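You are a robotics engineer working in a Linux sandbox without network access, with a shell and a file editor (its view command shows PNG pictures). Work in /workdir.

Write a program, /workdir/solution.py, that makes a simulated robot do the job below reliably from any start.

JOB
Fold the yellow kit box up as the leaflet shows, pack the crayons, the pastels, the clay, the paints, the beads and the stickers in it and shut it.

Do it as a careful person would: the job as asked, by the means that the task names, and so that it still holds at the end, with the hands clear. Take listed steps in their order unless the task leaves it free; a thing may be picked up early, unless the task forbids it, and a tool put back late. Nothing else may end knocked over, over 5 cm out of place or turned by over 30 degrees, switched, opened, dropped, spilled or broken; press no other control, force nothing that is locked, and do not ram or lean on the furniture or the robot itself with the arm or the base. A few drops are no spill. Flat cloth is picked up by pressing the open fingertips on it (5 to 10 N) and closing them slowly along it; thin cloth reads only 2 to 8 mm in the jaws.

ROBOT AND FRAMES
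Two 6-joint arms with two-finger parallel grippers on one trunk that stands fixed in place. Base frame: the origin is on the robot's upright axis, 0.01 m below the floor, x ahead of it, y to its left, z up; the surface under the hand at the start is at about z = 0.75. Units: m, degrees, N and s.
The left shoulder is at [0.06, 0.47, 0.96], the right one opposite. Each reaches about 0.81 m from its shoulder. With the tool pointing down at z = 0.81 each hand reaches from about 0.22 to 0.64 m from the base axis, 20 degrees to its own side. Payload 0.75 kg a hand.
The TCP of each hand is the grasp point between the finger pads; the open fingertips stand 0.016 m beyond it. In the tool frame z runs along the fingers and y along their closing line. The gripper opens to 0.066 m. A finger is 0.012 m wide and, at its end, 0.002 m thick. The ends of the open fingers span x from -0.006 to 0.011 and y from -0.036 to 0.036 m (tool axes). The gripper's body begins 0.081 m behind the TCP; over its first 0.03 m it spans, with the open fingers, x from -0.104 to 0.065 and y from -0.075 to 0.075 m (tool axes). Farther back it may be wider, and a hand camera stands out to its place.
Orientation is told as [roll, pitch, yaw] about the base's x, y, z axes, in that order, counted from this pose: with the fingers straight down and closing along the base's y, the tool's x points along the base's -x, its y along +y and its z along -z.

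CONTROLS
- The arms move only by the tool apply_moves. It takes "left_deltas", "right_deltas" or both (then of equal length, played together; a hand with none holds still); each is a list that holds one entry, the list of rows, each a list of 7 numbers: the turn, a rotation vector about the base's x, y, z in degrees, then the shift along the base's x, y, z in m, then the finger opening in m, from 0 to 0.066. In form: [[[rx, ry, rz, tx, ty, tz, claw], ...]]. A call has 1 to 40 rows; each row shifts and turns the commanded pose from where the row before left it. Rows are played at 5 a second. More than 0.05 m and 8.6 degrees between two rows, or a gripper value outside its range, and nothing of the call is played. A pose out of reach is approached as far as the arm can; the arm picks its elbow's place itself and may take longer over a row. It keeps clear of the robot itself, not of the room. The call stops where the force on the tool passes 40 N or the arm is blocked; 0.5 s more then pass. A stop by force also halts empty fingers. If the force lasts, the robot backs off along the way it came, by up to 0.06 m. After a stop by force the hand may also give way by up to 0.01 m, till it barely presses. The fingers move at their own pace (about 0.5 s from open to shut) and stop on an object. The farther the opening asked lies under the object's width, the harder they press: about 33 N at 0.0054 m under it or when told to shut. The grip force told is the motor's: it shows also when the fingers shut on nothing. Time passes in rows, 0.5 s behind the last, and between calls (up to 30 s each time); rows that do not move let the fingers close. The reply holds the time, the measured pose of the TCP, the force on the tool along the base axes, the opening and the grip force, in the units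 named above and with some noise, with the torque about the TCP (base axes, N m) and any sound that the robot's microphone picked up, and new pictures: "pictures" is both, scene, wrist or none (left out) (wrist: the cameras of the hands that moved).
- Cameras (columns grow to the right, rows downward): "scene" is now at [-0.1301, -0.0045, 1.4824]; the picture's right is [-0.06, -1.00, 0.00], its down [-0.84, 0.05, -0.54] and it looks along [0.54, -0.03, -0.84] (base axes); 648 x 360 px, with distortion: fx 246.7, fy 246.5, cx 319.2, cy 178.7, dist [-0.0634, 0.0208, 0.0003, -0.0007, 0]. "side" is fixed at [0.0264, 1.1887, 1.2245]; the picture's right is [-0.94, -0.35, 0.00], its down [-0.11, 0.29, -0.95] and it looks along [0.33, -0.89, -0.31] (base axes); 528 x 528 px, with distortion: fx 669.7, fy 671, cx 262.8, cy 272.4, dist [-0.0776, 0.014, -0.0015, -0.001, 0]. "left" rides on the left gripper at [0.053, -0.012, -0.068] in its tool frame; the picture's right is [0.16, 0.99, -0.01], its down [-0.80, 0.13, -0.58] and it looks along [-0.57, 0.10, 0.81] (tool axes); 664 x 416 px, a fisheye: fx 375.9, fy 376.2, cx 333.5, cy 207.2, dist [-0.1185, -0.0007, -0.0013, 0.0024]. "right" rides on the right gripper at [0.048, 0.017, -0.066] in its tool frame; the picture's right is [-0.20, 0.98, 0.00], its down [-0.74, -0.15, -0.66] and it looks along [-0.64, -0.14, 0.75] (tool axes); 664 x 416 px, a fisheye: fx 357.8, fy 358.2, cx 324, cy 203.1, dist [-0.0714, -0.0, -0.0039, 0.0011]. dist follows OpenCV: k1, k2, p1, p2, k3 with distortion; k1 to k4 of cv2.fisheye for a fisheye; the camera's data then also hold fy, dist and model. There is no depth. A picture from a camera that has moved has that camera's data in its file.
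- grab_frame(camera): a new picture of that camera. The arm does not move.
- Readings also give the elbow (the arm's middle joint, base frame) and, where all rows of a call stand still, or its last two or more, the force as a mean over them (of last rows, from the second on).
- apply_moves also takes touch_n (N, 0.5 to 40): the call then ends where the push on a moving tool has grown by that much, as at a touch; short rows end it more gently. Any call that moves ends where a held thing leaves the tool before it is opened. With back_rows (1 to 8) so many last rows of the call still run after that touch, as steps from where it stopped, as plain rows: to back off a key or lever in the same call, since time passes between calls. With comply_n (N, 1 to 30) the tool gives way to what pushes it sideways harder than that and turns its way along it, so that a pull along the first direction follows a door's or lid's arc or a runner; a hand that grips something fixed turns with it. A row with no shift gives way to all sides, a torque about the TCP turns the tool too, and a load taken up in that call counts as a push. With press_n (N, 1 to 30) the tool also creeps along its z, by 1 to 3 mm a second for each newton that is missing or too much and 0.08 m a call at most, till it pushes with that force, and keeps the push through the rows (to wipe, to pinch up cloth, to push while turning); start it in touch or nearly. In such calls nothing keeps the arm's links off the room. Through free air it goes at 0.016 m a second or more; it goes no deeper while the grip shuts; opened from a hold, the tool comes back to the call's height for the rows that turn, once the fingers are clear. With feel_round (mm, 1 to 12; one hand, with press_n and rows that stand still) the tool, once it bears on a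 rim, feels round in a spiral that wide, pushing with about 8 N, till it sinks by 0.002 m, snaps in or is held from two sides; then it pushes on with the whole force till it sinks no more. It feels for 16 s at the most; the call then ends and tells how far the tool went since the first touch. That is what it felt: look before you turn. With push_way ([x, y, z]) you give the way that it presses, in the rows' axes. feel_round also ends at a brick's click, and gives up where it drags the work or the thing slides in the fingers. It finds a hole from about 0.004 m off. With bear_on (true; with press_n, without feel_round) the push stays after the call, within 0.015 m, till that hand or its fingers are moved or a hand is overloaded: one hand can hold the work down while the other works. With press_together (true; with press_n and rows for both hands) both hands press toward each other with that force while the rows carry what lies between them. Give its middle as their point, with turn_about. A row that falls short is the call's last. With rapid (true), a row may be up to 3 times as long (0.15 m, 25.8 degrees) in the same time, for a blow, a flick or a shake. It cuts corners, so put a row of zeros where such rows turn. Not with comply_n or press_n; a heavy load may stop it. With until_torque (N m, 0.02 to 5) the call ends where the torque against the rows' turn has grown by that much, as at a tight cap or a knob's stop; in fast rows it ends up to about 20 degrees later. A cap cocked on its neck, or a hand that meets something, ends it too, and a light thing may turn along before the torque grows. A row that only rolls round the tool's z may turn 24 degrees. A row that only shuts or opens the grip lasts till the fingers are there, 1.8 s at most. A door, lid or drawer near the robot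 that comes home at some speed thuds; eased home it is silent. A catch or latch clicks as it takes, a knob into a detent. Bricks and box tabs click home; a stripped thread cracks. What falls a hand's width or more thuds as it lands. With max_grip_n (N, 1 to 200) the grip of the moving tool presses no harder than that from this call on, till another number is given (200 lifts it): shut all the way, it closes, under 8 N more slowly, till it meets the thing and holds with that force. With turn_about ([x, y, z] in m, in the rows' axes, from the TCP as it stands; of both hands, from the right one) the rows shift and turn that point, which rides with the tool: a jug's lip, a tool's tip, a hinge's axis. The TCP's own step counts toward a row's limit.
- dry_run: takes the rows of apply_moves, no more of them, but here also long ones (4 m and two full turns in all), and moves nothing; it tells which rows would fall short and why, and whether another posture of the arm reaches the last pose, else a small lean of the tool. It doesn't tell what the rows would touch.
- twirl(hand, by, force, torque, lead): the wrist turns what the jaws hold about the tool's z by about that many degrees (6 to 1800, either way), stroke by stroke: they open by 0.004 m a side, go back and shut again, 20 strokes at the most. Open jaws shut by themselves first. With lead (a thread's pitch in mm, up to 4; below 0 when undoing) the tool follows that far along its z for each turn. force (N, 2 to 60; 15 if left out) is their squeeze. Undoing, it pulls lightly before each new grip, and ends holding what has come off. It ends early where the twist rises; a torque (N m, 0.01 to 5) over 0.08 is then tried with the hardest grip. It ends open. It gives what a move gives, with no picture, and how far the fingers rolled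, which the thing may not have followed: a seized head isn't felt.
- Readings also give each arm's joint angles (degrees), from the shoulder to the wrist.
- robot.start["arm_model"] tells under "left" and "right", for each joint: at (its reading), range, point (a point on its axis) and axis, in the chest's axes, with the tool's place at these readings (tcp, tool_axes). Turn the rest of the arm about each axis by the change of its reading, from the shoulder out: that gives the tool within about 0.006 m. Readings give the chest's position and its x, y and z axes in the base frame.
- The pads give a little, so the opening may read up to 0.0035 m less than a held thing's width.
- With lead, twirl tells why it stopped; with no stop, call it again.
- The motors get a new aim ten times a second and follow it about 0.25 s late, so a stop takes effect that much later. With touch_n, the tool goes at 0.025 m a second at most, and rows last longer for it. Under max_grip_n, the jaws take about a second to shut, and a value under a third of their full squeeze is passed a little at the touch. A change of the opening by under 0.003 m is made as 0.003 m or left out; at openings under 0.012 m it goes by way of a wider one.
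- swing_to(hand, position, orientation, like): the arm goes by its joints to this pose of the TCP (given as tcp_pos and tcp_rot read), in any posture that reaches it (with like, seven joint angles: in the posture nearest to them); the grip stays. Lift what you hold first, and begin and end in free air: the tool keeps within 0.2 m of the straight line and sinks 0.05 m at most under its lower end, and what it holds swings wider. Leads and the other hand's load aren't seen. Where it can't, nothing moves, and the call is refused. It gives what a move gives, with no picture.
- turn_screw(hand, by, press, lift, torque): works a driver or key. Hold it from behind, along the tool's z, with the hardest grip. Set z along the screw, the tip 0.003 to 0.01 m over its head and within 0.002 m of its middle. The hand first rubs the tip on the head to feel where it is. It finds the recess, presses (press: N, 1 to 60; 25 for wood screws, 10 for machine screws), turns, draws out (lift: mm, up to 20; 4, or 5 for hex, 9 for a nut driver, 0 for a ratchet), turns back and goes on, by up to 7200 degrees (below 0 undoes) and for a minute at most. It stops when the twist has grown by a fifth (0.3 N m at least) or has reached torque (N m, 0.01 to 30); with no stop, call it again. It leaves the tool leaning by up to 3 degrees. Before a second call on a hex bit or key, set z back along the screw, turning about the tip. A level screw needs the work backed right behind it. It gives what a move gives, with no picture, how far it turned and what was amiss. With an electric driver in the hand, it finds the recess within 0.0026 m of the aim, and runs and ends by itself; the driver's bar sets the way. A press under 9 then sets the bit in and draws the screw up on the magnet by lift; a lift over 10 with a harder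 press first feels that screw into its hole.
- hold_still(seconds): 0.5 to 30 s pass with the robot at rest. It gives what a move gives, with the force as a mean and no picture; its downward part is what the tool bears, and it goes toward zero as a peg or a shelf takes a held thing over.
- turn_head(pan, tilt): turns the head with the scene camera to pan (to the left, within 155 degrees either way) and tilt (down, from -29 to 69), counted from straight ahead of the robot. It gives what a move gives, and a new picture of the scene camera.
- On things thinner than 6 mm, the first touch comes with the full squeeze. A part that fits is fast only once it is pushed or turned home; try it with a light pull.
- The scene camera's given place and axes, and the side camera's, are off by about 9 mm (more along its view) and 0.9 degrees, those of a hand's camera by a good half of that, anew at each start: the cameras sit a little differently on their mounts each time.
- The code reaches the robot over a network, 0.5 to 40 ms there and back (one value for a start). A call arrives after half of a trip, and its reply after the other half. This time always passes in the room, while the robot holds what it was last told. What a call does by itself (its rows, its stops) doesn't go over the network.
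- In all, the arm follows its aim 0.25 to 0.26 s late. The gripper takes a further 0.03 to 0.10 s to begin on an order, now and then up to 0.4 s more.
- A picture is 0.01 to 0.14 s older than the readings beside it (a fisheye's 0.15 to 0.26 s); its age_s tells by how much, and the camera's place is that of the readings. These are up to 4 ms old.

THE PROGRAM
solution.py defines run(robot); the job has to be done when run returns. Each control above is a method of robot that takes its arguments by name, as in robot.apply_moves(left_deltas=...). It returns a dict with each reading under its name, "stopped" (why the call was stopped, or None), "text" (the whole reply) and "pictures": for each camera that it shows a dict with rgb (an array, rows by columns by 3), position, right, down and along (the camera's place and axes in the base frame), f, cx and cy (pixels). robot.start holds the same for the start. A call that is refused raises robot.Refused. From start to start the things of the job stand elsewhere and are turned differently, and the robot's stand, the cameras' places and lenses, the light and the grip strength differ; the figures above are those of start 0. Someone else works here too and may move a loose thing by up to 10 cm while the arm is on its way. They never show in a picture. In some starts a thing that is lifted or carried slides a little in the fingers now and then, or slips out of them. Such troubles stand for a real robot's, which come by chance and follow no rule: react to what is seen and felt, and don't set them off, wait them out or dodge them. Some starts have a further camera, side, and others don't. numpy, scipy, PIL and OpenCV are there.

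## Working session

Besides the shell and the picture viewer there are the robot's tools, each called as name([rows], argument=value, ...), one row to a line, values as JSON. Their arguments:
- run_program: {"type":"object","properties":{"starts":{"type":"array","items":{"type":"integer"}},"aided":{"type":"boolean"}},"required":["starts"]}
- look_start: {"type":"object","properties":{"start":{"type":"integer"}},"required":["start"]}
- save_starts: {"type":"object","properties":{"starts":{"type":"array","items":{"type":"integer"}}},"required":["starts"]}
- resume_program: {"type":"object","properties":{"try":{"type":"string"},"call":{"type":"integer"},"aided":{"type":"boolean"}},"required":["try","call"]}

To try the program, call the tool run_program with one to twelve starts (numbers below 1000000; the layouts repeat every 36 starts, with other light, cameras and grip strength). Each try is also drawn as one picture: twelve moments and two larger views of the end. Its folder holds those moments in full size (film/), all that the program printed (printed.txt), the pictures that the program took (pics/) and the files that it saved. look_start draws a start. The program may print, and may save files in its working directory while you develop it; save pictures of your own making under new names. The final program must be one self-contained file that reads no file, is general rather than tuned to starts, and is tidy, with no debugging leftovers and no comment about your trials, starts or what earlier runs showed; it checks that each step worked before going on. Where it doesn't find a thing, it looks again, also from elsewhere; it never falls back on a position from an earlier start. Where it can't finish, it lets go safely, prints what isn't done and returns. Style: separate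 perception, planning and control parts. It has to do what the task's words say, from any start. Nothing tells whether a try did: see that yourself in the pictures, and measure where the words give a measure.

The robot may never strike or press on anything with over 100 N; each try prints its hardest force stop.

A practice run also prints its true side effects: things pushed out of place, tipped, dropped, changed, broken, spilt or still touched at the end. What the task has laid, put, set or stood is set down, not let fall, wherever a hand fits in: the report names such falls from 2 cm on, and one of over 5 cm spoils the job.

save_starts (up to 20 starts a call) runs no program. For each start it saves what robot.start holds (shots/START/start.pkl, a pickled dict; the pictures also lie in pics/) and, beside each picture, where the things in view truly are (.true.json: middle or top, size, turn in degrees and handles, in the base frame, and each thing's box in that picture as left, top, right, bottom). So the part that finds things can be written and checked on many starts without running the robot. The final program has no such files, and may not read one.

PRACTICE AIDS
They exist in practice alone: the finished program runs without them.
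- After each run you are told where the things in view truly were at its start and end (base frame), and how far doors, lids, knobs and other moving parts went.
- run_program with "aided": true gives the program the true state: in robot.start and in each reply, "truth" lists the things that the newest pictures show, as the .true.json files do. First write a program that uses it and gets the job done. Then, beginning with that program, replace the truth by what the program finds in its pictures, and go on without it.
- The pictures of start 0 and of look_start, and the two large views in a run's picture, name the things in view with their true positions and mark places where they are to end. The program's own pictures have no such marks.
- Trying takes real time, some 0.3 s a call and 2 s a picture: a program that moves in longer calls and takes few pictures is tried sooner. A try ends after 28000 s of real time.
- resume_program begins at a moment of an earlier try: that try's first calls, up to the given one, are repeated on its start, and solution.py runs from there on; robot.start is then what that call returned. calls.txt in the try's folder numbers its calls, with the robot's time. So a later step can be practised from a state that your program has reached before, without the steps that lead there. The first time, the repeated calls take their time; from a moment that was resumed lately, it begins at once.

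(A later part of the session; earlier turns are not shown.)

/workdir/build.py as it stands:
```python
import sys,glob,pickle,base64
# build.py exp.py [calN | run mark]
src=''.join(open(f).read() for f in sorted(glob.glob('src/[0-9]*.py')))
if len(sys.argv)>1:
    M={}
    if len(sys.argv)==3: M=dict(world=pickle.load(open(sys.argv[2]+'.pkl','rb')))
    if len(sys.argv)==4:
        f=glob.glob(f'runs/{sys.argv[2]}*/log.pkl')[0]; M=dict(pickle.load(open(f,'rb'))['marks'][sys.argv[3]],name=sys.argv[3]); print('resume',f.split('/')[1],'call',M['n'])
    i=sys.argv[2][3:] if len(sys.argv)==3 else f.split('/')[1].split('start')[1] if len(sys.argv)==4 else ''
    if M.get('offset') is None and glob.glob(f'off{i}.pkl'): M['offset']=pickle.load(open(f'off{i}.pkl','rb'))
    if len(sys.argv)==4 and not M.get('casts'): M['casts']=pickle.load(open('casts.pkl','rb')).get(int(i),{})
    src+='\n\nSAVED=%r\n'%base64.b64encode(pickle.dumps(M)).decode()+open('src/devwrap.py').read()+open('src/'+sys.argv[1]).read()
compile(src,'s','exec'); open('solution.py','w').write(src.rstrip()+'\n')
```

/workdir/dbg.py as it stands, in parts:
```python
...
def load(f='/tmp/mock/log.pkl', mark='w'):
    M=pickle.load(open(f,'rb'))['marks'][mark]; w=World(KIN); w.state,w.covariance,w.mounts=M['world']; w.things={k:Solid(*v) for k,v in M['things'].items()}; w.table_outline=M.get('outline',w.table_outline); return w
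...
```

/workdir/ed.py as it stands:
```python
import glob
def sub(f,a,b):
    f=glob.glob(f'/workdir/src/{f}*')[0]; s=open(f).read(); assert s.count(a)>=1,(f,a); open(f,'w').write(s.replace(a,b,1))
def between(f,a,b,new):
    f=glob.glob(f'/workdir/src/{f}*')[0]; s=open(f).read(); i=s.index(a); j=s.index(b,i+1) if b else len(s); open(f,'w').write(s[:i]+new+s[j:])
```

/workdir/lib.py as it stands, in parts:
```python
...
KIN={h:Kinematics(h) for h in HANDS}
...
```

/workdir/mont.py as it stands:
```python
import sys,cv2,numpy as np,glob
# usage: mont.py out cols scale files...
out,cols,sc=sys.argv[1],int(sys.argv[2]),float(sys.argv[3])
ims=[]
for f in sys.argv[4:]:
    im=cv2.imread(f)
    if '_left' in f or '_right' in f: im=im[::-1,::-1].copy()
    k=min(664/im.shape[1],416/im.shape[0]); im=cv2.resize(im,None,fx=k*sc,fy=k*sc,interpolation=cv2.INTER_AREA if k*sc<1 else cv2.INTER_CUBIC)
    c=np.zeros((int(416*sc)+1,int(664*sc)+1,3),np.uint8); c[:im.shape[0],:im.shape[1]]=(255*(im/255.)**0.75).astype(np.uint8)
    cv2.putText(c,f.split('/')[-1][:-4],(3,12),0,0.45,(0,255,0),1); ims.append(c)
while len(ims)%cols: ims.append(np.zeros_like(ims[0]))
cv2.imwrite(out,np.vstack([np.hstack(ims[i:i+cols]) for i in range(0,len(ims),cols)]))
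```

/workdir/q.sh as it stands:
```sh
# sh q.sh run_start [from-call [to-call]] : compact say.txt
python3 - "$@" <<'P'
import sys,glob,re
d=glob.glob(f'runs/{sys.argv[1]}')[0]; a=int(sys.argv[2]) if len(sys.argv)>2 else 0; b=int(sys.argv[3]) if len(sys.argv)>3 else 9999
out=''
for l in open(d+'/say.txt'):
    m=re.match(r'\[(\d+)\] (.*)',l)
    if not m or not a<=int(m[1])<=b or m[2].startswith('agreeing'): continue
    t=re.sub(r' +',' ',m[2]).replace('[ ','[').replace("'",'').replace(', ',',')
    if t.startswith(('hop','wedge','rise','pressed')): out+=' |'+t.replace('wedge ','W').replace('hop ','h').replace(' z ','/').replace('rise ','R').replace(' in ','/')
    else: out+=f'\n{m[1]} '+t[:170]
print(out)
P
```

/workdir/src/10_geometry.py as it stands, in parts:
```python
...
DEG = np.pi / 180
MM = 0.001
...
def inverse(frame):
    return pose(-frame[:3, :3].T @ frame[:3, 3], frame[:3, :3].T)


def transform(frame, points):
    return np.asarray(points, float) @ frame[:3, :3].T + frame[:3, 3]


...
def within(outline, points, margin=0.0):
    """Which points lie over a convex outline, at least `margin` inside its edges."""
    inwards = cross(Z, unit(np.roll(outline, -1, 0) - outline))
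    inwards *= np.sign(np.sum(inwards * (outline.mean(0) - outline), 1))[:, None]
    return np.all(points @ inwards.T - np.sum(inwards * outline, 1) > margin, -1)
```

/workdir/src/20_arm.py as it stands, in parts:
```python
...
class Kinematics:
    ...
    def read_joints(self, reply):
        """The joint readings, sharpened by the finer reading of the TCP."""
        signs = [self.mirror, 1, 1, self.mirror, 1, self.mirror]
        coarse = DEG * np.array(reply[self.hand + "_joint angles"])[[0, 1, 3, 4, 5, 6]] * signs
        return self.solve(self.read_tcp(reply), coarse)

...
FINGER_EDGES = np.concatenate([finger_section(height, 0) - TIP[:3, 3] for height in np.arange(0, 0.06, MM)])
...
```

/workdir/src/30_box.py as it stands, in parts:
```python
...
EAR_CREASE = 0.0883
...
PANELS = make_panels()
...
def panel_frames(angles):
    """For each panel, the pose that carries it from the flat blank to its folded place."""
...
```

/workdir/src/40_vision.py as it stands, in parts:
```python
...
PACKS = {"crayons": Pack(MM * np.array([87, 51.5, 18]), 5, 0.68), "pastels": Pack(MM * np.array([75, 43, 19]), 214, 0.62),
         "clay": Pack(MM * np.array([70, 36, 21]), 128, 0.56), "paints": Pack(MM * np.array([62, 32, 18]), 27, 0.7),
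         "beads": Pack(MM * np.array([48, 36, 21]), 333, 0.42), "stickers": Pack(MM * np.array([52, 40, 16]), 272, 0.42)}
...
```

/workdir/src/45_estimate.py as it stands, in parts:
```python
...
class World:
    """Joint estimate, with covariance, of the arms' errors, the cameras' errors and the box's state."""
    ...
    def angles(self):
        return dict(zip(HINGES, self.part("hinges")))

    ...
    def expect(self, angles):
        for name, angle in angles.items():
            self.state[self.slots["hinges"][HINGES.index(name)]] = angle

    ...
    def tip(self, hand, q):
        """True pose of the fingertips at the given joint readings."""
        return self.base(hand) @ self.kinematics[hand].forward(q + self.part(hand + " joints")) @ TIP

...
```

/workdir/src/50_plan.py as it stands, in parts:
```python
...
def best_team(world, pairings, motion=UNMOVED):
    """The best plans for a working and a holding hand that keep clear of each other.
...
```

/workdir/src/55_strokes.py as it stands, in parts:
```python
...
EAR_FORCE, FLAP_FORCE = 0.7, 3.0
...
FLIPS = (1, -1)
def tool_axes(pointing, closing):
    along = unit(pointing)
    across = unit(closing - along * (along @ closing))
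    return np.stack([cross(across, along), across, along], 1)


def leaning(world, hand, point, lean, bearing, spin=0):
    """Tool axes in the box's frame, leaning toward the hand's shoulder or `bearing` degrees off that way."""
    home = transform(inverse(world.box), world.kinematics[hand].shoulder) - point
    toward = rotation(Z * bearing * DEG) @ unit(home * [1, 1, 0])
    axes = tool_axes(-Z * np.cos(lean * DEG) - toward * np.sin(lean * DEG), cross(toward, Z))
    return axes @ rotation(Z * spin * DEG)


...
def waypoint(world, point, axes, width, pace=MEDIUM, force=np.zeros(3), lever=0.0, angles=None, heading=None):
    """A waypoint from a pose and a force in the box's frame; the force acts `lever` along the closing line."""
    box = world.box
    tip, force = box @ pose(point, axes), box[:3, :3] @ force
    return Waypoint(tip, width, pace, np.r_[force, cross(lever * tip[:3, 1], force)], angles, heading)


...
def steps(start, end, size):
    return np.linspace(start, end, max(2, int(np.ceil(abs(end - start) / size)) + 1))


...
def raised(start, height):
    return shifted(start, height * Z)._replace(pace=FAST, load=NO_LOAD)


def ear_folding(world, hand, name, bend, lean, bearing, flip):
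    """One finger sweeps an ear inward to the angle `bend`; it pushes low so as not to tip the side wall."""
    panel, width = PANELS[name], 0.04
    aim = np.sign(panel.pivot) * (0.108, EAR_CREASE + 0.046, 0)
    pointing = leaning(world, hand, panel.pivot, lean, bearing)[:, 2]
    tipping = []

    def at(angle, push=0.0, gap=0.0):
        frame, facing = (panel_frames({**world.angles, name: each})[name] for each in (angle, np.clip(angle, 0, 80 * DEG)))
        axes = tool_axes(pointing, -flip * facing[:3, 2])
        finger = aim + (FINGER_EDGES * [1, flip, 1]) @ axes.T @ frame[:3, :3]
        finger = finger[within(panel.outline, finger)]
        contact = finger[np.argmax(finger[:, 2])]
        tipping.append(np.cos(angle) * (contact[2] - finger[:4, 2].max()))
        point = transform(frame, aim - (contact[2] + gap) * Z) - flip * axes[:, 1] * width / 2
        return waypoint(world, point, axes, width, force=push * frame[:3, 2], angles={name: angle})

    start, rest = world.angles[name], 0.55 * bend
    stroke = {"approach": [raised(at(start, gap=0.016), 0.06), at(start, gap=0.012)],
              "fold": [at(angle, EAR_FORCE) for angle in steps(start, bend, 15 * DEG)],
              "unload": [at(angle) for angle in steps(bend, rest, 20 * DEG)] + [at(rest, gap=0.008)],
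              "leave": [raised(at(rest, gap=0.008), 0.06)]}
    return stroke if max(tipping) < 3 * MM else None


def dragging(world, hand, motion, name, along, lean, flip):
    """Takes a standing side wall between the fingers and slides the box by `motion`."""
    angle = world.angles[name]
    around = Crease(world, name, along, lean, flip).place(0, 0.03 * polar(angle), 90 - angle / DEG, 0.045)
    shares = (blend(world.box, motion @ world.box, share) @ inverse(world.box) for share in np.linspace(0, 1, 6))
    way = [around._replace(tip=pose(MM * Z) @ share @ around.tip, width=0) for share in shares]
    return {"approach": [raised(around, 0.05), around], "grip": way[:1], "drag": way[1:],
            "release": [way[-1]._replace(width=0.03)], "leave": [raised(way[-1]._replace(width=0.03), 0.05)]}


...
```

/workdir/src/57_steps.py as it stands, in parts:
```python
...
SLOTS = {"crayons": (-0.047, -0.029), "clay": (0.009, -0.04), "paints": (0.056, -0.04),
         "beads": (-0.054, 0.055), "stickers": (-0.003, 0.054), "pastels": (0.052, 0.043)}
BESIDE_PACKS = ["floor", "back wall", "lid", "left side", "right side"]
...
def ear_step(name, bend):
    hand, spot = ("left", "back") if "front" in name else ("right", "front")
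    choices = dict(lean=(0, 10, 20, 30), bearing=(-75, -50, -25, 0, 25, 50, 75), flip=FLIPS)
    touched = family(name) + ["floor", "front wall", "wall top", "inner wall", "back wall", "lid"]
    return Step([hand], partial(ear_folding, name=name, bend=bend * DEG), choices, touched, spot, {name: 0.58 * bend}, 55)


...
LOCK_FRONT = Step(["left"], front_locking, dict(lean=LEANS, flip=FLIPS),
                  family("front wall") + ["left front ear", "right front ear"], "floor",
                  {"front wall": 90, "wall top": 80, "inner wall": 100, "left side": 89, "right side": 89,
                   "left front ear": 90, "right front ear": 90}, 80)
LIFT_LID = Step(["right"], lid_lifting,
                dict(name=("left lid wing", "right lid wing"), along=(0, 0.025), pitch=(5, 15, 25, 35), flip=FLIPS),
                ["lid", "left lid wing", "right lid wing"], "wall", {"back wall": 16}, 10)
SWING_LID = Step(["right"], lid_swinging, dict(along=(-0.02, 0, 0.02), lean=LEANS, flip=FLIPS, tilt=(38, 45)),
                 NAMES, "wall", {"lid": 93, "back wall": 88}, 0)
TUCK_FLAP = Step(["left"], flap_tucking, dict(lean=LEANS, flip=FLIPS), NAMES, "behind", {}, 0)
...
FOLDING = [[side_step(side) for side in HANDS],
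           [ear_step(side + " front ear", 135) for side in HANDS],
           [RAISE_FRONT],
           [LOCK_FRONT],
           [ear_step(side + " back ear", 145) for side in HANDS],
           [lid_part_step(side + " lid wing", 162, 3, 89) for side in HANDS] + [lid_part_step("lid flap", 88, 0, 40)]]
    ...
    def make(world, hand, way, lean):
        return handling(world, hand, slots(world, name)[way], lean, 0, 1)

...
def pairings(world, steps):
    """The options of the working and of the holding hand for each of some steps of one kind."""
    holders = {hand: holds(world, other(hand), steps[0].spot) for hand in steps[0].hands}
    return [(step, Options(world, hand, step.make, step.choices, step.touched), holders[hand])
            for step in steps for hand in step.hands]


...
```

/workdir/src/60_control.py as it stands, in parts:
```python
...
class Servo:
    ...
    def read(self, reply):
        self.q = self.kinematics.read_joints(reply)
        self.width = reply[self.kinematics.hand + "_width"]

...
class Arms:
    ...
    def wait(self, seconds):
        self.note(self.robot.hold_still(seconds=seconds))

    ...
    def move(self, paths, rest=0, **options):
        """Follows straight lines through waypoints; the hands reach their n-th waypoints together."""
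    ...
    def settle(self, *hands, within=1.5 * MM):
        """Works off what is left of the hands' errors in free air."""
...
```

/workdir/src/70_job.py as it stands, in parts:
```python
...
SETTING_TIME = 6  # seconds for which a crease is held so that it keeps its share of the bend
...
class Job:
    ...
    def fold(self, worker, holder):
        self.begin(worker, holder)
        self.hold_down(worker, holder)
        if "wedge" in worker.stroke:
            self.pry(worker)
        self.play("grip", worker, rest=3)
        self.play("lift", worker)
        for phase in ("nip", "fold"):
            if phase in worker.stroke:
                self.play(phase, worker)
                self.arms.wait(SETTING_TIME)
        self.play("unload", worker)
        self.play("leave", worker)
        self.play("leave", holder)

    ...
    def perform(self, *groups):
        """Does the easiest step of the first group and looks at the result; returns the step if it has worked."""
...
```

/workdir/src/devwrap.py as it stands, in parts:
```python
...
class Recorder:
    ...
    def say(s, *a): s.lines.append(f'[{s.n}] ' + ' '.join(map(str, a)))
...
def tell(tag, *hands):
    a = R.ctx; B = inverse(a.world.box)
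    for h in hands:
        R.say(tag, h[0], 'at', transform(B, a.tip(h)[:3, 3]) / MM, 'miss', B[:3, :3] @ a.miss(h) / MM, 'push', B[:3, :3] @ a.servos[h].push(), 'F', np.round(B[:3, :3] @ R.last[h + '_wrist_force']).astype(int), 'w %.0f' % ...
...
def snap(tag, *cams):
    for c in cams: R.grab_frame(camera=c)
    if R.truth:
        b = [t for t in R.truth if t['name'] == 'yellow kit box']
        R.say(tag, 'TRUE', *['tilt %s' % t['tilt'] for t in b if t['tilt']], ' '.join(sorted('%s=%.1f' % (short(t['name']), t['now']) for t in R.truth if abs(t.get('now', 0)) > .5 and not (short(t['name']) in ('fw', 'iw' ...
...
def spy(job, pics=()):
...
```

```bash
cd /workdir && sh q.sh 062_start2 582 680 | cut -c1-200 | head -40; cat calls.py; python3 calls.py 062_start2 590 612 right | cut -c1-200
```

```text
582 pack stickers err [-0.1 -0.9 1.9] turn -0 w 41 in box [-8.2 48.9 9.4]
582 == mark p t 1252.7
582 plan dragging l 0.20 [left side,-0.05,-18,1]
594 seen err 1.2 -0.6 0.1 lf=37/48 lbe=84/77
594 plan lid_lifti r 0.07 [left lid wing,0.025,35,1] l 0.66 [0.04,30,1]
611 seen err 1.4 -0.3 0.0 bw=12/3 l=-0/12 lf=37/48 lbe=84/77
611 plan lid_swing r 0.96 [-0.02,-10,-1,45] l 0.66 [0.04,30,1]
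625 seen err 21.0 26.6 17.2 bw=91/4 l=70/nan lbe=83/77
633 hold l at [0.3 -68.9 71.1] miss [0.3 0.4 2.6] push [0.1 1.5 -2.7] F [2 -9 3] w 30
634 hold TRUE fw=89.5 iw=97.5 l=18.6 lbe=77.0 llw=99.5 rs=88.9 wt=81.6 |pressed -3.0
645 seen err 9.6 209.3 20.3 bw=86/1 l=82/14 lf=87/45 lbe=83/77 llw=105/90
645 plan lid_press r 0.13 [10,30,0] l 0.00 [array([-0.3,0.1,1.4,0. ,1.5,0. ])] |pressed -1.0
657 seen err 9.3 190.6 18.3 bw=87/1 l=84/14 lf=87/45 lbe=83/77 llw=105/90
657 plan lid_press r 0.09 [10,0,0] l 0.00 [array([-0.3,0.1,1.4,0. ,1.5,0. ])] |pressed -2.0
669 seen err 7.8 189.1 16.8 bw=88/1 l=85/14 lf=87/45 lbe=83/77 llw=105/90
669 plan lid_press r 0.08 [10,0,0] l 0.00 [array([-0.3,0.1,1.4,0. ,1.5,0. ])] |pressed -3.1
# calls.py run first last [hand]: tips in the box frame per call
from lib import *
np.set_printoptions(precision=1)
L=pickle.load(open(sorted(glob.glob(f'runs/{sys.argv[1]}*/log.pkl'))[0],'rb'))['log']; w=World(KIN)
for e in L:
    if int(sys.argv[2])<=e['n']<=int(sys.argv[3]) and 'time_s' in e and 'state' in e:
        w.state=e['state']; B=inverse(w.box)
        for h in sys.argv[4:] or HANDS:
            T=B@w.tip(h,KIN[h].read_joints(e)); G=B@w.tip(h,e['servo'][h]['target'][0]); wd=e[h+'_width']
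            print(e['n'],h[0],'t',e['time_s'],'f+',(T[:3,3]+T[:3,1]*wd/2)/MM,'f-',(T[:3,3]-T[:3,1]*wd/2)/MM,'miss',(T[:3,3]-G[:3,3])/MM,'w %.1f g %.0f'%(wd/MM,e[h+'_gripper_force']),*e['extra'])
590 r t 1274.1 f+ [-62.6 299.9 334.2] f- [-74.8 364.8 334.4] miss [0.8 0.8 1.6] w 66.0 g 0
591 r t 1275.1 f+ [-62.6 299.9 334.2] f- [-74.8 364.8 334.4] miss [0.8 0.8 1.6] w 66.0 g 0
592 r t 1281.9 f+ [ 34.1 216.9 211.3] f- [ 32.2 213.4 211.3] miss [-1.5  0.8 -1.2] w 4.0 g 0
595 r t 1290.1 f+ [-104.2  253.2   77.7] f- [-68.8 253.4  71. ] miss [ 0.9  0.3 -3.4] w 36.0 g 0
596 r t 1292.1 f+ [-104.2  253.9   27.3] f- [-68.8 253.9  20.7] miss [ 1.   0.9 -3.8] w 36.0 g 0
597 r t 1293.0 f+ [-105.3  254.    27.5] f- [-70.  254.2  20.6] miss [-0.3  1.1 -3.8] w 36.0 g 0
598 r t 1294.0 f+ [-105.1  252.7   30.5] f- [-69.8 252.8  23.5] miss [-0.  -0.2 -0.8] w 36.0 g 0
599 r t 1295.5 f+ [-105.1  252.7   30.5] f- [-69.8 252.8  23.5] miss [-0.  -0.2 -0.8] w 36.0 g 0
600 r t 1296.5 f+ [-105.   252.7   30.5] f- [-69.7 252.8  23.5] miss [ 0.1 -0.3 -0.8] w 36.0 g 0
601 r t 1298.0 f+ [-87.6 253.1  26.7] f- [-85.6 253.1  26.3] miss [ 0.8  0.1 -1.3] w 2.0 g 24
602 r t 1301.0 f+ [-90.3 168.3 143.7] f- [-88.4 168.6 143.5] miss [-1.9  5.9 -5.3] w 2.0 g 24
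603 r t 1307.5 f+ [-90.4 166.4 144.2] f- [-88.4 166.7 144. ] miss [-2.   4.  -4.8] w 2.0 g 24
604 r t 1309.5 f+ [-87.7 215.3 103.1] f- [-85.7 215.5 102.8] miss [ 0.7 -1.4 -3.8] w 2.0 g 24
605 r t 1311.2 f+ [-104.9  215.4  164.8] f- [-69.5 219.  158.8] miss [ 0.2  0.4 -5. ] w 36.0 g 0
606 r t 1314.4 f+ [-104.6  215.5  165. ] f- [-69.3 219.1 159.2] miss [ 0.4  0.5 -4.7] w 36.0 g 0
607 r t 1318.0 f+ [-63.1 303.4 329.8] f- [-75.4 368.3 330.4] miss [-1.1  1.4 -2.6] w 66.0 g 0
608 r t 1319.1 f+ [-63.2 303.5 330.3] f- [-75.5 368.4 330.9] miss [-1.1  1.5 -2.1] w 66.0 g 0
609 r t 1325.5 f+ [ 33.3 328.5 209.5] f- [ 30.7 326.  209.5] miss [-1.2  1.1 -3.1] w 3.6 g 0
612 r t 1333.6 f+ [-19.8 297.9 110.9] f- [-19.3 340.   60.6] miss [ 0.5  1.1 -2.9] w 65.6 g 0
```

```bash
cd /workdir && cat > src/e16.py <<'EOF'
def experiment(a, w):
    j = spy(Job(a), ())
    w.locked = list(LOCK_FRONT.outcome); w.expect({k: v * DEG for k, v in LOCK_FRONT.outcome.items()}); j.watcher.packed = set(PACKS)
    play = j.play
    def stepwise(phase, W=None, *m, **kw):
        if W and phase == 'fold':
            for p in W.stroke['fold']:
                a.move({W.hand: [p]}, rest=1); tell('f', W.hand); snap('f', 'right')
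            snap('f', 'scene', 'left')
        else: play(phase, W, *m, **kw)
    j.play = stepwise
    j.perform([LIFT_LID], [SWING_LID], [TUCK_FLAP])
EOF
python3 build.py e16.py 062_start2 p && python3 mock.py 2
```

```text
resume 062_start2 call 582
ok time 70 calls 35 pics 14
```

resume_program(try="062_start2", call=582, aided=true)

```text
start 2: the program ran to its end; ended at 1331 s after 45 calls; force stops 1, the hardest at 47 N; side effects: none; picture: runs/065_start2/film.png
truly, at the start (base frame, m): yellow kit box middle [0.41, 0.113, 0.738], turned -176.0 degrees; crayons middle [0.263, 0.439, 0.745], turned -94.0 degrees; yellow kit box inside top [0.41, 0.112, 0.739], turned -176.0 degrees; pastels middle [0.6, -0.34, 0.746], turned 26.0 degrees; clay middle [0.386, -0.341, 0.747], turned -25.0 degrees; paints middle [0.466, -0.4, 0.746], turned 159.0 degrees; beads middle [0.695, 0.271, 0.748], turned 13.0 degrees; stickers middle [0.306, 0.334, 0.744], turned 11.0 degrees; yellow kit box front wall middle [0.401, 0.23, 0.738], turned to -0.0 degrees (shut 90.0, open 0.0); yellow kit box wall top middle [0.399, 0.258, 0.738], turned to -0.0 degrees (shut 90.0, open 0.0); yellow kit box inner wall middle [0.397, 0.286, 0.738], turned to 0.0 degrees (shut 90.0, open 0.0); yellow kit box right front ear middle [0.28, 0.221, 0.738], turned to -0.0 degrees (shut 90.0, open 0.0); yellow kit box right lid wing middle [0.316, -0.126, 0.738], turned to 0.0 degrees (shut 90.0, open 0.0); yellow kit box right side middle [0.288, 0.104, 0.738], turned to 0.0 degrees (shut 90.0, open 0.0); yellow kit box lid middle [0.427, -0.114, 0.738], turned to 0.0 degrees (shut 90.0, open 0.0); yellow kit box left front ear middle [0.522, 0.239, 0.738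], turned to -0.0 degrees (shut 90.0, open 0.0)
truly, at the end (base frame, m): yellow kit box middle [0.35, -0.039, 0.738], turned -173.0 degrees; crayons middle [0.391, -0.001, 0.748], turned 98.0 degrees; yellow kit box inside top [0.35, -0.04, 0.739], turned -173.0 degrees; pastels middle [0.306, -0.09, 0.749], turned 98.0 degrees; clay middle [0.337, 0.0, 0.75], turned -81.0 degrees; paints middle [0.291, -0.007, 0.749], turned 100.0 degrees; beads middle [0.408, -0.084, 0.751], turned -82.0 degrees; stickers middle [0.363, -0.086, 0.747], turned 102.0 degrees; yellow kit box lid flap middle [0.39, -0.355, 0.803], turned to 47.9 degrees (shut 90.0, open 0.0); yellow kit box right lid wing middle [0.29, -0.272, 0.783], turned to 99.3 degrees (shut 90.0, open 0.0); yellow kit box right side middle [0.254, -0.051, 0.763], turned to 88.9 degrees (shut 90.0, open 0.0); yellow kit box wall top middle [0.339, 0.049, 0.789], turned to 81.5 degrees (shut 90.0, open 0.0); yellow kit box lid middle [0.379, -0.262, 0.763], turned to 10.1 degrees (shut 90.0, open 0.0); yellow kit box right front ear middle [0.272, 0.041, 0.764], turned to 89.6 degrees (shut 90.0, open 0.0); yellow kit box right back ear middle [0.293, -0.138, 0.764], turned to 83.4 degrees (shut 90.0, open 0.0); yellow kit box inner wall middle [0.339, 0.046, 0.764], turned to 97.6 degrees (shut 90.0, open 0.0)
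truly, parts that move: yellow kit box front wall turns from 90 (shut) to 0 (open) degrees: -0 at the start, -0 to 91.1 on the way, 89.5 at the end; yellow kit box wall top turns from 90 (shut) to 0 (open) degrees: -0 at the start, -0 to 97.7 on the way, 81.5 at the end; yellow kit box inner wall turns from 90 (shut) to 0 (open) degrees: 0 at the start, 0 to 99.8 on the way, 97.6 at the end; yellow kit box right front ear turns from 90 (shut) to 0 (open) degrees: -0 at the start, -26.9 to 136.9 on the way, 89.6 at the end; yellow kit box right lid wing turns from 90 (shut) to 0 (open) degrees: 0 at the start, 0 to 168.4 on the way, 99.3 at the end; yellow kit box right side turns from 90 (shut) to 0 (open) degrees: 0 at the start, 0 to 145.9 on the way, 88.9 at the end; yellow kit box lid turns from 90 (shut) to 0 (open) degrees: 0 at the start, 0 to 36.4 on the way, 10.1 at the end; yellow kit box left front ear turns from 90 (shut) to 0 (open) degrees: -0 at the start, -33.5 to 129 on the way, 89.6 at the end
```

```bash
cd /workdir && sh q.sh 065_start2 | cut -c1-200; ls runs/065_start2/pics | grep png | tail -12 | tr '\n' ' '; python3 mont.py v/m.png 3 0.7 $(ls runs/065_start2/pics/*.png | tail -6 | head -3)
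```

```text
584 plan dragging l 0.20 [left side,-0.05,-18,1]
596 seen err 1.5 -0.6 -0.1 lf=36/48 lbe=84/77
596 plan lid_lifti r 0.07 [left lid wing,0.025,35,1] l 0.67 [0.04,30,1]
605 f r at [-87.4 246.4 51.9] miss [0.1 -0.3 -1.3] push [1.2 0.3 2.2] F [0 0 -8] w 2
606 f TRUE fw=90.2 iw=98.8 l=2.2 lf=48.0 llw=100.4 rfe=89.9 rs=88.8 wt=81.7
607 f r at [-87.9 237.5 74.1] miss [-0.5 1. -3.2] push [1.7 -0. 4.8] F [0 0 -9] w 2
608 f TRUE fw=90.4 iw=98.8 l=5.9 lf=48.0 llw=100.2 rfe=90.0 rs=88.9 wt=81.7
609 f r at [-87.9 225.6 94.1] miss [-0.4 3. -5.3] push [4.2 0.4 8.5] F [-1 1 -10] w 2
610 f TRUE tilt 1 fw=90.5 iw=98.8 l=11.1 lf=48.0 llw=100.4 rfe=90.0 rs=88.9 wt=81.7
611 f r at [-89.2 210.4 116.2] miss [-1.7 5. -2.9] push [3.6 -0.4 5.7] F [9 7 -2] w 2
612 f TRUE tilt 2 fw=90.5 iw=98.7 l=17.5 lf=48.0 llw=100.4 rfe=90.0 rs=88.9 wt=81.7
613 f r at [-89.7 189.9 132.8] miss [-2.2 4.7 -2.9] push [3.9 -0.2 5.9] F [9 8 -3] w 2
614 f TRUE tilt 3 fw=90.5 iw=98.7 l=27.2 lf=48.0 llw=100.3 rfe=90.0 rs=88.9 wt=81.7
615 f r at [-90.2 167.8 145. ] miss [-2.7 5.2 -3.9] push [2.7 -0.9 5.8] F [9 11 -3] w 2
616 f TRUE tilt 3 fw=90.5 iw=98.7 l=36.4 lf=48.0 llw=99.9 rfe=90.0 rs=88.9 wt=81.7
618 f TRUE tilt 3 fw=90.5 iw=98.7 l=36.3 lf=48.0 llw=99.9 rfe=90.0 rs=88.9 wt=81.7
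627 seen err 1.1 -0.5 0.1 bw=12/4 l=-0/10 lf=37/48 lbe=84/77
653_right.png 663_right.png 665_right.png 667_right.png 669_right.png 671_right.png 673_right.png 674_scene.png 675_left.png 681_scene.png 683_left.png 684_right.png 
```

View /workdir/v/m.png

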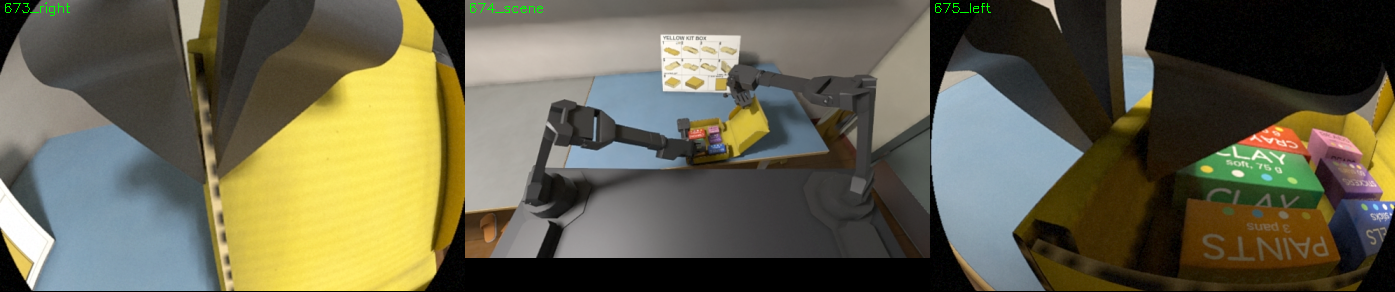

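```bash
cd /workdir && cat > t2.py <<'EOF'
from lib import *
for d in sorted(glob.glob('runs/0[456]*')):
    if not os.path.exists(d+'/log.pkl'): continue
    P=pickle.load(open(d+'/log.pkl','rb')); H={}
    for e in P['log']:
        for t in e.get('truth') or ():
            if 'now' in t and t['name'][15:] in('left back ear','right back ear','back wall') and abs(t['now'])>2:
                h=H.setdefault(t['name'][15:],[]); a=round(t['now'])
                if a>0 and (not h or h[-1]!=a): h.append(a)
    if H: print(d[5:],*[k[0]+str(v[:6]) for k,v in sorted(H.items())])
EOF
python3 t2.py; grep -h "ear_fold\|be=" runs/06[12]*/say.txt | grep -A1 "ear_foldi r" | grep -v "^--" | cut -c1-110 | paste - - | head -14
```

```text
040_start9 l[145, 85] r[90, 89]
041_start9 l[85] r[90, 89]
042_start9 l[85] r[89]
043_start9 l[85] r[89]
044_start9 l[85] r[89]
045_start9 l[85] r[89]
047_start9 b[34, 32, 29, 27, 26, 25] l[85] r[89]
049_start9 b[13] l[85] r[90, 89]
050_start9 b[14] l[85] r[90, 89]
051_start9 l[85] r[90, 89]
052_start9 b[16] l[85] r[89]
053_start9 b[16] l[85] r[89]
054_start9 l[85] r[90, 89]
055_start9 b[90, 91, 87, 88] l[85, 90, 92, 89, 90] r[90, 89, 90, 91, 92, 89]
056_start0 l[142, 84, 83] r[]
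056_start11 l[] r[]
056_start21 l[] r[]
056_start3 l[] r[]
056_start4 l[]
057_start21 l[] r[]
058_start9 l[85] r[89]
059_start9 l[85] r[89]
060_start9 b[90, 88, 89, 87, 86, 91] l[85, 90, 89, 93, 94, 90] r[89, 90, 89, 93, 94, 90]
061_start0 b[90, 87, 88] l[141, 83, 90, 89, 90] r[147, 146, 86, 90, 89, 90]
061_start11 l[133, 78] r[117, 115, 68, 66]
061_start21 l[] r[]
061_start3 l[137, 138, 81, 80] r[132, 77]
061_start4 l[140, 141, 83, 82] r[151, 89]
062_start2 b[3, 4] l[132, 77] r[143, 84]
062_start22 b[6, 4] l[] r[]
062_start32 l[130, 76] r[112, 111, 71, 64]
062_start47 l[131, 76] r[141, 82]
062_start57 l[] r[]
064_start57 l[] r[]
065_start2 b[4] l[77] r[84, 83]
[247] plan ear_foldi r 0.67 ['right back ear', 30, 25, 1] l 0.60 [0.0, -0.01, 28, -50, 180]	[263] seen err -0.4 0.2 0.1 rbe=84/nan
[263] plan ear_foldi r 0.98 ['left back ear', 30, 50, -1] l 0.66 [0.04, -0.01, 15, 50, 0]	[281] seen err 0.1 -0.0 -0.0 lbe=92/nan
[224] plan ear_foldi r 0.63 ['left back ear', 30, 50, -1] l 0.15 [0.0, -0.01, 15, -50, 180]	[243] seen err -1.4 -0.5 -0.2 lbe=84/78
[258] plan ear_foldi r 1.10 ['right back ear', 30, -50, 1] l 0.59 [-0.04, -0.01, 15, 50, 0]	[276] seen err -1.7 -0.9 0.5 rbe=76/nan
[180] plan ear_foldi r 0.93 ['right back ear', 30, 25, -1] l 0.66 [0.0, -0.01, 15, -25, 180]	[196] seen err -0.2 -0.2 -0.5 rbe=92/77
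[207] plan ear_foldi r 0.97 ['left back ear', 30, 75, -1] l 0.71 [0.0, -0.01, 28, -25, 180]	[226] seen err -0.9 -0.9 -0.3 lbe=83/81
[216] plan ear_foldi r 0.77 ['right back ear', 30, 50, -1] l 0.44 [0.0, -0.01, 28, -25, 180]	[231] seen err -0.9 -0.3 -0.3 rbe=84/nan
[231] plan ear_foldi r 1.71 ['left back ear', 30, 75, -1] l 0.44 [0.0, -0.01, 28, -25, 180]	[248] seen err -1.2 0.2 -0.5 lbe=89/nan
[196] plan ear_foldi r 0.73 ['right back ear', 30, 25, 1] l 0.16 [0.0, -0.01, 15, -50, 180]	[215] seen err 0.8 2.3 -0.4 rbe=90/nan
[227] plan ear_foldi r 0.66 ['left back ear', 30, 50, -1] l 0.15 [0.0, -0.01, 15, -50, 180]	[245] seen err 1.6 0.6 -0.3 lbe=83/77
[211] plan ear_foldi r 0.97 ['right back ear', 30, -25, 1] l 0.35 [0.0, -0.01, 15, -50, 180]	[227] seen err 1.4 1.2 -0.2 rbe=66/nan
[238] plan ear_foldi r 0.80 ['left back ear', 30, 75, -1] l 1.22 [0.0, -0.01, 28, 50, 180]	[253] seen err -0.3 0.9 -0.6 lbe=68/76
[193] plan ear_foldi r 0.72 ['left back ear', 30, 50, -1] l 0.16 [0.0, -0.01, 15, -50, 180]	[211] seen err 0.1 -1.0 -0.3 lbe=84/76
[224] plan ear_foldi r 0.77 ['right back ear', 30, 0, 1] l 1.42 [0.0, -0.01, 28, -50, 180]	[242] seen err 1.6 0.2 0.2 rbe=89/nan lbe=84/76
```

```bash
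cd /workdir && sed -n '/^def finger_section/,/^class/p' src/20_arm.py | head -50; cat > t3.py <<'EOF'
from lib import *
np.set_printoptions(precision=1)
for d in sorted(glob.glob('runs/06[12]*')):
    P=pickle.load(open(d+'/log.pkl','rb')); L=P['log']; S=open(d+'/say.txt').read()
    for n,h,name,par in re.findall(r"\[(\d+)\] plan ear_foldi (.) \S+ \['([a-z ]+)', ([^\]]*)\]",S):
        h={'l':'left','r':'right'}[h]; k=next(k for k,e in enumerate(L) if e['n']>int(n) and e['call']=='hold_still'); e=L[k]
        true=[t['now'] for x in L[k-2:k+25] for t in x.get('truth') or () if t['name'][15:]==name]
        w=World(KIN); w.state=e['state']; B=inverse(w.box); T=B@w.tip(h,KIN[h].read_joints(e)); G=B@w.tip(h,e['servo'][h]['target'][0])
        flip=int(par.split(',')[-1]); F=transform(T,(FINGER_EDGES+Y*e[h+'_width']/2)*[1,flip,1]); F=F[F[:,2]<.05]
        s=np.sign(PANELS[name].pivot); u=(F[:,:2]-s[:2]*(.0965,.0883))*s[:2]; a=np.arctan2(-u[:,0],u[:,1])/DEG%360; j=a.argmax()
        print(d[5:],short if 0 else name,par,'miss',(T-G)[:3,3]/MM,'model %.0f r %.0f z %.0f tip %.0f r %.0f'%(a[j],np.hypot(*u[j])/MM,F[j,2]/MM,a[:4].max(),np.hypot(*u[a[:4].argmax()])/MM),'true',true and '%.0f'%max(true[0],true[0]/.587*(true[0]<100)))
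EOF
python3 t3.py
```

```text
def finger_section(height, width):
    """Corners of the finger on the tool's +y side at a height above its tip."""
    near, far = 0.00764 + 0.204 * height, -0.00218 - 0.356 * height
    inner, outer = width / 2 + 0.0974 * height, width / 2 + 0.00174 + 0.427 * min(height, 0.058)
    return np.array([[x, y, 0.016 - height] for x, y in ((near, outer), (near, inner), (far, inner), (far, outer))])


FINGER = MM * np.array([(2.4, 2, 12, 5), (1.6, 4.5, 2, 8), (6, 8, -12, 8), (-5, 8, -12, 8), (9, 12, -27, 10),
                        (-11, 12, -27, 10), (12, 16, -44, 13), (-15, 16, -44, 13)])
FINGER_SPHERES = 2 * len(FINGER)
BODY = MM * np.array([(x, y, -80, 19) for x in (-11, 13) for y in (-60, -30, 0, 30, 60)]
                     + [(-5, 0, -112, 36), (-5, 0, -152, 36), (0, 0, -200, 45), (-50, 0, -120, 20), (-82, 0, -108, 29)])
FINGER_EDGES = np.concatenate([finger_section(height, 0) - TIP[:3, 3] for height in np.arange(0, 0.06, MM)])


def hand_spheres(widths, mount):
    """For each opening, spheres around the fingers, the gripper's body and its camera, in the tool frame."""
    shut = np.r_[FINGER, FINGER * [1, -1, 1, 1], BODY, [[*(mount[:3, 3] - 0.008 * mount[:3, 2]), 0.017]]]
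    spheres = np.tile(shut, (len(widths), 1, 1))
    spheres[:, :FINGER_SPHERES, 1] += np.outer(widths, np.repeat([0.5, -0.5], len(FINGER)))
    return spheres


061_start0 right front ear 10, 75, -1 miss [ 0.9  1.4 -0.3] model 138 r 34 z 50 tip 118 r 45 true -12
061_start0 left front ear 20, -50, 1 miss [-0.2 -1.9  0.2] model 132 r 41 z 17 tip 132 r 41 true -12
061_start0 right back ear 30, 25, 1 miss [ 1.4  0.3 -0.8] model 144 r 43 z 14 tip 144 r 43 true -12
061_start0 left back ear 30, 50, -1 miss [-1.6  1.8 -2.9] model 358 r 14 z 46 tip 139 r 42 true -12
061_start11 right front ear 0, -75, 1 miss [1.2 0.7 0.7] model 136 r 35 z 50 tip 131 r 42 true -23
061_start11 left front ear 10, -50, 1 miss [0.1 0.6 1.7] model 139 r 32 z 49 tip 135 r 42 true -6
061_start11 left back ear 30, 50, -1 miss [-3.8  1.4 -2.2] model 359 r 12 z 41 tip 133 r 41 true -6
061_start11 right back ear 30, -50, 1 miss [ 3.   4.7 -4.7] model 359 r 20 z 42 tip 112 r 45 true -25
061_start21 right front ear 0, -75, 1 miss [ 1.6  0.6 -0.8] model 137 r 35 z 50 tip 132 r 42 true -17
061_start21 left front ear 10, -50, 1 miss [-0.5 -2.5  0.1] model 134 r 28 z 49 tip 130 r 40 true -17
061_start21 left front ear 10, 0, 1 miss [-0.5  0.8  1.9] model 140 r 36 z 50 tip 137 r 42 true 123
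061_start21 left front ear 10, 0, 1 miss [0.4 0.  0.8] model 138 r 36 z 49 tip 135 r 42 true 158
061_start21 left front ear 20, -50, 1 miss [-1.1 -0.5  1.2] model 136 r 40 z 22 tip 136 r 40 true 134
061_start3 left front ear 20, -25, 1 miss [ 0.5 -1.1 -2. ] model 133 r 42 z 14 tip 133 r 42 true -12
061_start3 right front ear 10, 0, -1 miss [ 0.6 -0.4 -1.6] model 137 r 27 z 49 tip 131 r 42 true -13
061_start3 right back ear 30, 25, -1 miss [-0.4  1.2  0.7] model 135 r 12 z 50 tip 130 r 44 true -13
061_start3 left back ear 30, 75, -1 miss [-0.6  1.5  0.1] model 360 r 14 z 48 tip 136 r 43 true -12
061_start4 left front ear 10, 0, 1 miss [-2.8 -0.3 -1.6] model 141 r 27 z 50 tip 135 r 40 true -12
061_start4 right front ear 10, -50, 1 miss [ 1.8 -1.3 -1. ] model 134 r 40 z 15 tip 134 r 40 true -13
061_start4 right back ear 30, 50, -1 miss [ 0.4 -2.9 -1.9] model 146 r 46 z 12 tip 146 r 46 true -13
061_start4 left back ear 30, 75, -1 miss [-2.6  1.6 -1.1] model 359 r 13 z 45 tip 139 r 41 true -12
062_start2 left front ear 0, -75, 1 miss [-0.7 -2.1 -1.6] model 134 r 31 z 50 tip 123 r 42 true -14
062_start2 right front ear 0, -75, -1 miss [ 3.7 -0.3 -2.2] model 143 r 30 z 50 tip 128 r 40 true -10
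062_start2 right back ear 30, 25, 1 miss [ 1.3 -0.4 -1.1] model 359 r 11 z 48 tip 142 r 43 true -10
062_start2 left back ear 30, 50, -1 miss [-3.3  2.3 -1.4] model 358 r 15 z 44 tip 132 r 41 true -14
062_start22 right front ear 0, -75, -1 miss [ 3.1 -2.2 -1.1] model 139 r 29 z 49 tip 126 r 39 true -20
062_start22 left front ear 0, -75, 1 miss [ 0.3 -2.1  0.5] model 135 r 32 z 49 tip 126 r 41 true -12
062_start32 left front ear 10, -25, 1 miss [-1.5 -1.6 -0.4] model 137 r 28 z 49 tip 133 r 40 true -14
062_start32 right front ear 0, -75, -1 miss [ 1.5  0.5 -1.4] model 142 r 32 z 49 tip 129 r 41 true -10
062_start32 right back ear 30, -25, 1 miss [ 2.1  3.5 -4.3] model 360 r 19 z 44 tip 110 r 49 true -10
062_start32 left back ear 30, 75, -1 miss [-0.4  1.9 -0.7] model 359 r 16 z 45 tip 129 r 44 true -14
062_start47 right front ear 0, -75, 1 miss [ 1.4 -1.1 -0.8] model 133 r 34 z 50 tip 128 r 42 true -27
062_start47 left front ear 10, -50, 1 miss [-1.5 -1.4 -0.8] model 136 r 29 z 49 tip 132 r 41 true -15
062_start47 left back ear 30, 50, -1 miss [-2.9  0.7 -1.7] model 358 r 15 z 43 tip 130 r 43 true -15
062_start47 right back ear 30, 0, 1 miss [-0.4  1.6 -2.3] model 359 r 16 z 48 tip 137 r 43 true -27
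062_start57 right front ear 0, -75, 1 miss [-0.1  1.1 -0.5] model 137 r 37 z 49 tip 132 r 44 true -13
062_start57 left front ear 10, -50, 1 miss [-0.4 -1.3 -0.5] model 138 r 29 z 50 tip 133 r 41 true -12
```

```bash
cd /workdir && sed -i "s/for x in L\[k-2:k+25\] for t in x.get('truth') or () if t\['name'\]\[15:\]==name\]/for x in L[k+1:k+45] if x['pictures'] for t in x.get('truth') or () if t['name'][15:]==name]/; s/j=a.argmax()/a[a>270]=0; j=a.argmax()/" t3.py && python3 t3.py | grep front | sed 's/ front ear//; s/miss.*model/model/' | cut -c1-100
```

```text
061_start0 right 10, 75, -1 model 138 r 34 z 50 tip 118 r 45 true 137
061_start0 left 20, -50, 1 model 132 r 41 z 17 tip 132 r 41 true 131
061_start11 right 0, -75, 1 model 136 r 35 z 50 tip 131 r 42 true 134
061_start11 left 10, -50, 1 model 139 r 32 z 49 tip 135 r 42 true 134
061_start21 right 0, -75, 1 model 137 r 35 z 50 tip 132 r 42 true 132
061_start21 left 10, -50, 1 model 134 r 28 z 49 tip 130 r 40 true 129
061_start21 left 10, 0, 1 model 140 r 36 z 50 tip 137 r 42 true 132
061_start21 left 10, 0, 1 model 138 r 36 z 49 tip 135 r 42 true 134
061_start21 left 20, -50, 1 model 136 r 40 z 22 tip 136 r 40 true 136
061_start3 left 20, -25, 1 model 133 r 42 z 14 tip 133 r 42 true 132
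061_start3 right 10, 0, -1 model 137 r 27 z 49 tip 131 r 42 true 130
061_start4 left 10, 0, 1 model 141 r 27 z 50 tip 135 r 40 true 135
061_start4 right 10, -50, 1 model 134 r 40 z 15 tip 134 r 40 true 137
062_start2 left 0, -75, 1 model 134 r 31 z 50 tip 123 r 42 true 128
062_start2 right 0, -75, -1 model 143 r 30 z 50 tip 128 r 40 true 136
062_start22 right 0, -75, -1 model 139 r 29 z 49 tip 126 r 39 true 136
062_start22 left 0, -75, 1 model 135 r 32 z 49 tip 126 r 41 true 128
062_start32 left 10, -25, 1 model 137 r 28 z 49 tip 133 r 40 true 133
062_start32 right 0, -75, -1 model 142 r 32 z 49 tip 129 r 41 true 139
062_start47 right 0, -75, 1 model 133 r 34 z 50 tip 128 r 42 true 133
062_start47 left 10, -50, 1 model 136 r 29 z 49 tip 132 r 41 true 132
062_start57 right 0, -75, 1 model 137 r 37 z 49 tip 132 r 44 true 134
062_start57 left 10, -50, 1 model 138 r 29 z 50 tip 133 r 41 true 132
```

```bash
cd /workdir
grep -h "pack .* in box" runs/0{59,60,61,62}*/say.txt | awk '{print $3, $0}' | sed 's/ .*in box//' | tr -d '[]' | awk '$2*$2<9000 && $3*$3<9000 {printf "%s %.0f %.0f; ", $1,$2,$3}'; echo
python3 - <<'EOF'
from ed import *
between('55','def ear_folding','def dragging','''def ear_folding(world, hand, name, bend, lean, bearing, flip):
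    """One finger sweeps an ear inward to the angle `bend`.

    It pushes low, so as not to tip the side wall, and far from the crease, so that the angle comes out right.
    """
    panel, width = PANELS[name], 0.04
    aim = np.sign(panel.pivot) * (0.108, EAR_CREASE + 0.046, 0)
    pointing = leaning(world, hand, panel.pivot, lean, bearing)[:, 2]
    sound = []

    def at(angle, push=0.0, gap=0.0):
        frame, facing = (panel_frames({**world.angles, name: each})[name] for each in (angle, np.clip(angle, 0, 80 * DEG)))
        axes = tool_axes(pointing, -flip * facing[:3, 2])
        finger = aim + (FINGER_EDGES * [1, flip, 1]) @ axes.T @ frame[:3, :3]
        _, along, depths = finger[within(panel.outline, finger)].T
        sound.append(np.cos(angle) * (depths.max() - depths[:4].max()) < 3 * MM
                     and np.all(depths[np.abs(along) < EAR_CREASE + 0.02] < depths.max() - 2 * MM))
        point = transform(frame, aim - (depths.max() + gap) * Z) - flip * axes[:, 1] * width / 2
        return waypoint(world, point, axes, width, force=push * frame[:3, 2], angles={name: angle})

    start, rest = world.angles[name], 0.55 * bend
    stroke = {"approach": [raised(at(start, gap=0.016), 0.06), at(start, gap=0.012)],
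              "fold": [at(angle, EAR_FORCE) for angle in steps(start, bend, 15 * DEG)],
              "unload": [at(angle) for angle in steps(bend, rest, 20 * DEG)] + [at(rest, gap=0.008)],
              "leave": [raised(at(rest, gap=0.008), 0.06)]}
    return all(sound) and stroke


''')
sub('57','''" back ear", 145)''','''" back ear", 150)''')
sub('57','''choices = dict(lean=(0, 10, 20, 30), bearing=(-75, -50, -25, 0, 25, 50, 75), flip=FLIPS)''','''choices = dict(lean=(0, 10, 20, 30), bearing=range(-80, 81, 20), flip=FLIPS)''')
sub('57','''"beads": (-0.054, 0.055), "stickers": (-0.003, 0.054), "pastels": (0.052, 0.043)''','''"beads": (-0.054, 0.053), "stickers": (-0.003, 0.054), "pastels": (0.052, 0.041)''')
sub('70','''                self.play(phase, worker)
                self.arms.wait(SETTING_TIME)''','''                self.play(phase, worker)
                if worker.make.func is ear_folding:
                    self.arms.settle(worker.hand)
                self.arms.wait(SETTING_TIME)''')
EOF
cat dbg.py; cat > t4.py <<'EOF'
from dbg import *
for f in sorted(glob.glob('runs/06[124]*/log.pkl')):
    M=pickle.load(open(f,'rb'))['marks']
    for mark,k in (('s',1),('f2',4)):
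        if mark not in M: continue
        w=load(f,mark); o=[]
        for st in FOLDING[k]:
            t=best_team(w,pairings(w,[st])); o.append('%.1f %s'%(t.cost,t.worker and list(t.worker.make.keywords.values())[2:]))
        print(f[5:16],mark,*o,end=' | ')
    print()
EOF
python3 t4.py
```

```text
crayons -48 -25; pastels 51 44; clay 9 -34; paints 57 -44; beads -55 52; stickers -2 52; crayons -48 -32; crayons -46 -28; beads -51 50; stickers -2 51; pastels 51 44; clay 10 -39; paints 55 -38; crayons -46 -26; clay 11 -36; beads -52 56; pastels 51 42; paints 58 -42; crayons -46 -32; beads -55 54; stickers -2 49; pastels 53 45; clay 10 -40; paints 56 -40; crayons -46 -32; pastels 49 46; clay 6 -39; paints 54 -38; beads -53 54; stickers -8 49; 
from lib import *
def load(f='/tmp/mock/log.pkl', mark='w'):
    M=pickle.load(open(f,'rb'))['marks'][mark]; w=World(KIN); w.state,w.covariance,w.mounts=M['world']; w.things={k:Solid(*v) for k,v in M['things'].items()}; w.table_outline=M.get('outline',w.table_outline); return w
def explain(o, n=8):
    joints,costs=o.reach(UNMOVED)
    for k in np.argsort(costs)[:n]:
        d,pts,first=o.drafts[k],o.waypoints[k],o.firsts[k]; part=slice(first,first+len(pts))
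        sp=o.room.spheres(o.hand,o.tips[part],joints[part],[p.width for p in pts]); fr=np.array([o.room.frames(p.angles or {}) for p in pts])
        g=solid_gaps(sp,fr,o.room.halves); g[:,[x in o.touched for x in o.room.names],:FINGER_SPHERES]=np.inf; i=np.unravel_index(np.argmin(g),g.shape)
        print({a:b for a,b in d.make.keywords.items() if a not in('pack','q','target')},'%.2f'%costs[k],'gap %.1f'%(g[i]/MM),i[0],o.room.names[i[1]],i[2],'q',np.round(joints[first]/DEG))
061_start0/ s 1.6 [30, -60, 1] 1.5 [10, 80, -1] | 061_start0/ f2 4.5 [30, 20, -1] 1.9 [30, 20, -1] | 
061_start11 s inf None 0.3 [0, -80, 1] | 061_start11 f2 2.4 [20, 20, -1] inf None | 
061_start21 s inf None 0.3 [0, -80, 1] | 
061_start3/ s 0.4 [20, -20, 1] 0.3 [10, 20, -1] | 061_start3/ f2 inf None 3.2 [20, 40, -1] | 
061_start4/ s 0.3 [10, 0, 1] inf None | 061_start4/ f2 4.0 [30, 40, -1] 1.6 [30, 60, -1] | 

062_start2/ s 0.2 [0, -80, 1] 0.5 [0, -80, -1] | 062_start2/ f2 inf None 1.7 [30, 40, 1] | 
062_start22 s 0.6 [0, -80, 1] 0.4 [0, -80, -1] | 
062_start32 s 0.3 [10, -20, 1] inf None | 062_start32 f2 4.3 [30, 40, -1] 2.0 [30, 40, -1] | 

062_start47 s inf None 0.3 [0, -80, 1] | 062_start47 f2 2.0 [20, 20, -1] inf None | 
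062_start57 s inf None 0.3 [0, -80, 1] | 
064_start57 f2 3.0 [20, 40, -1] 3.2 [30, 20, 1] | 
```

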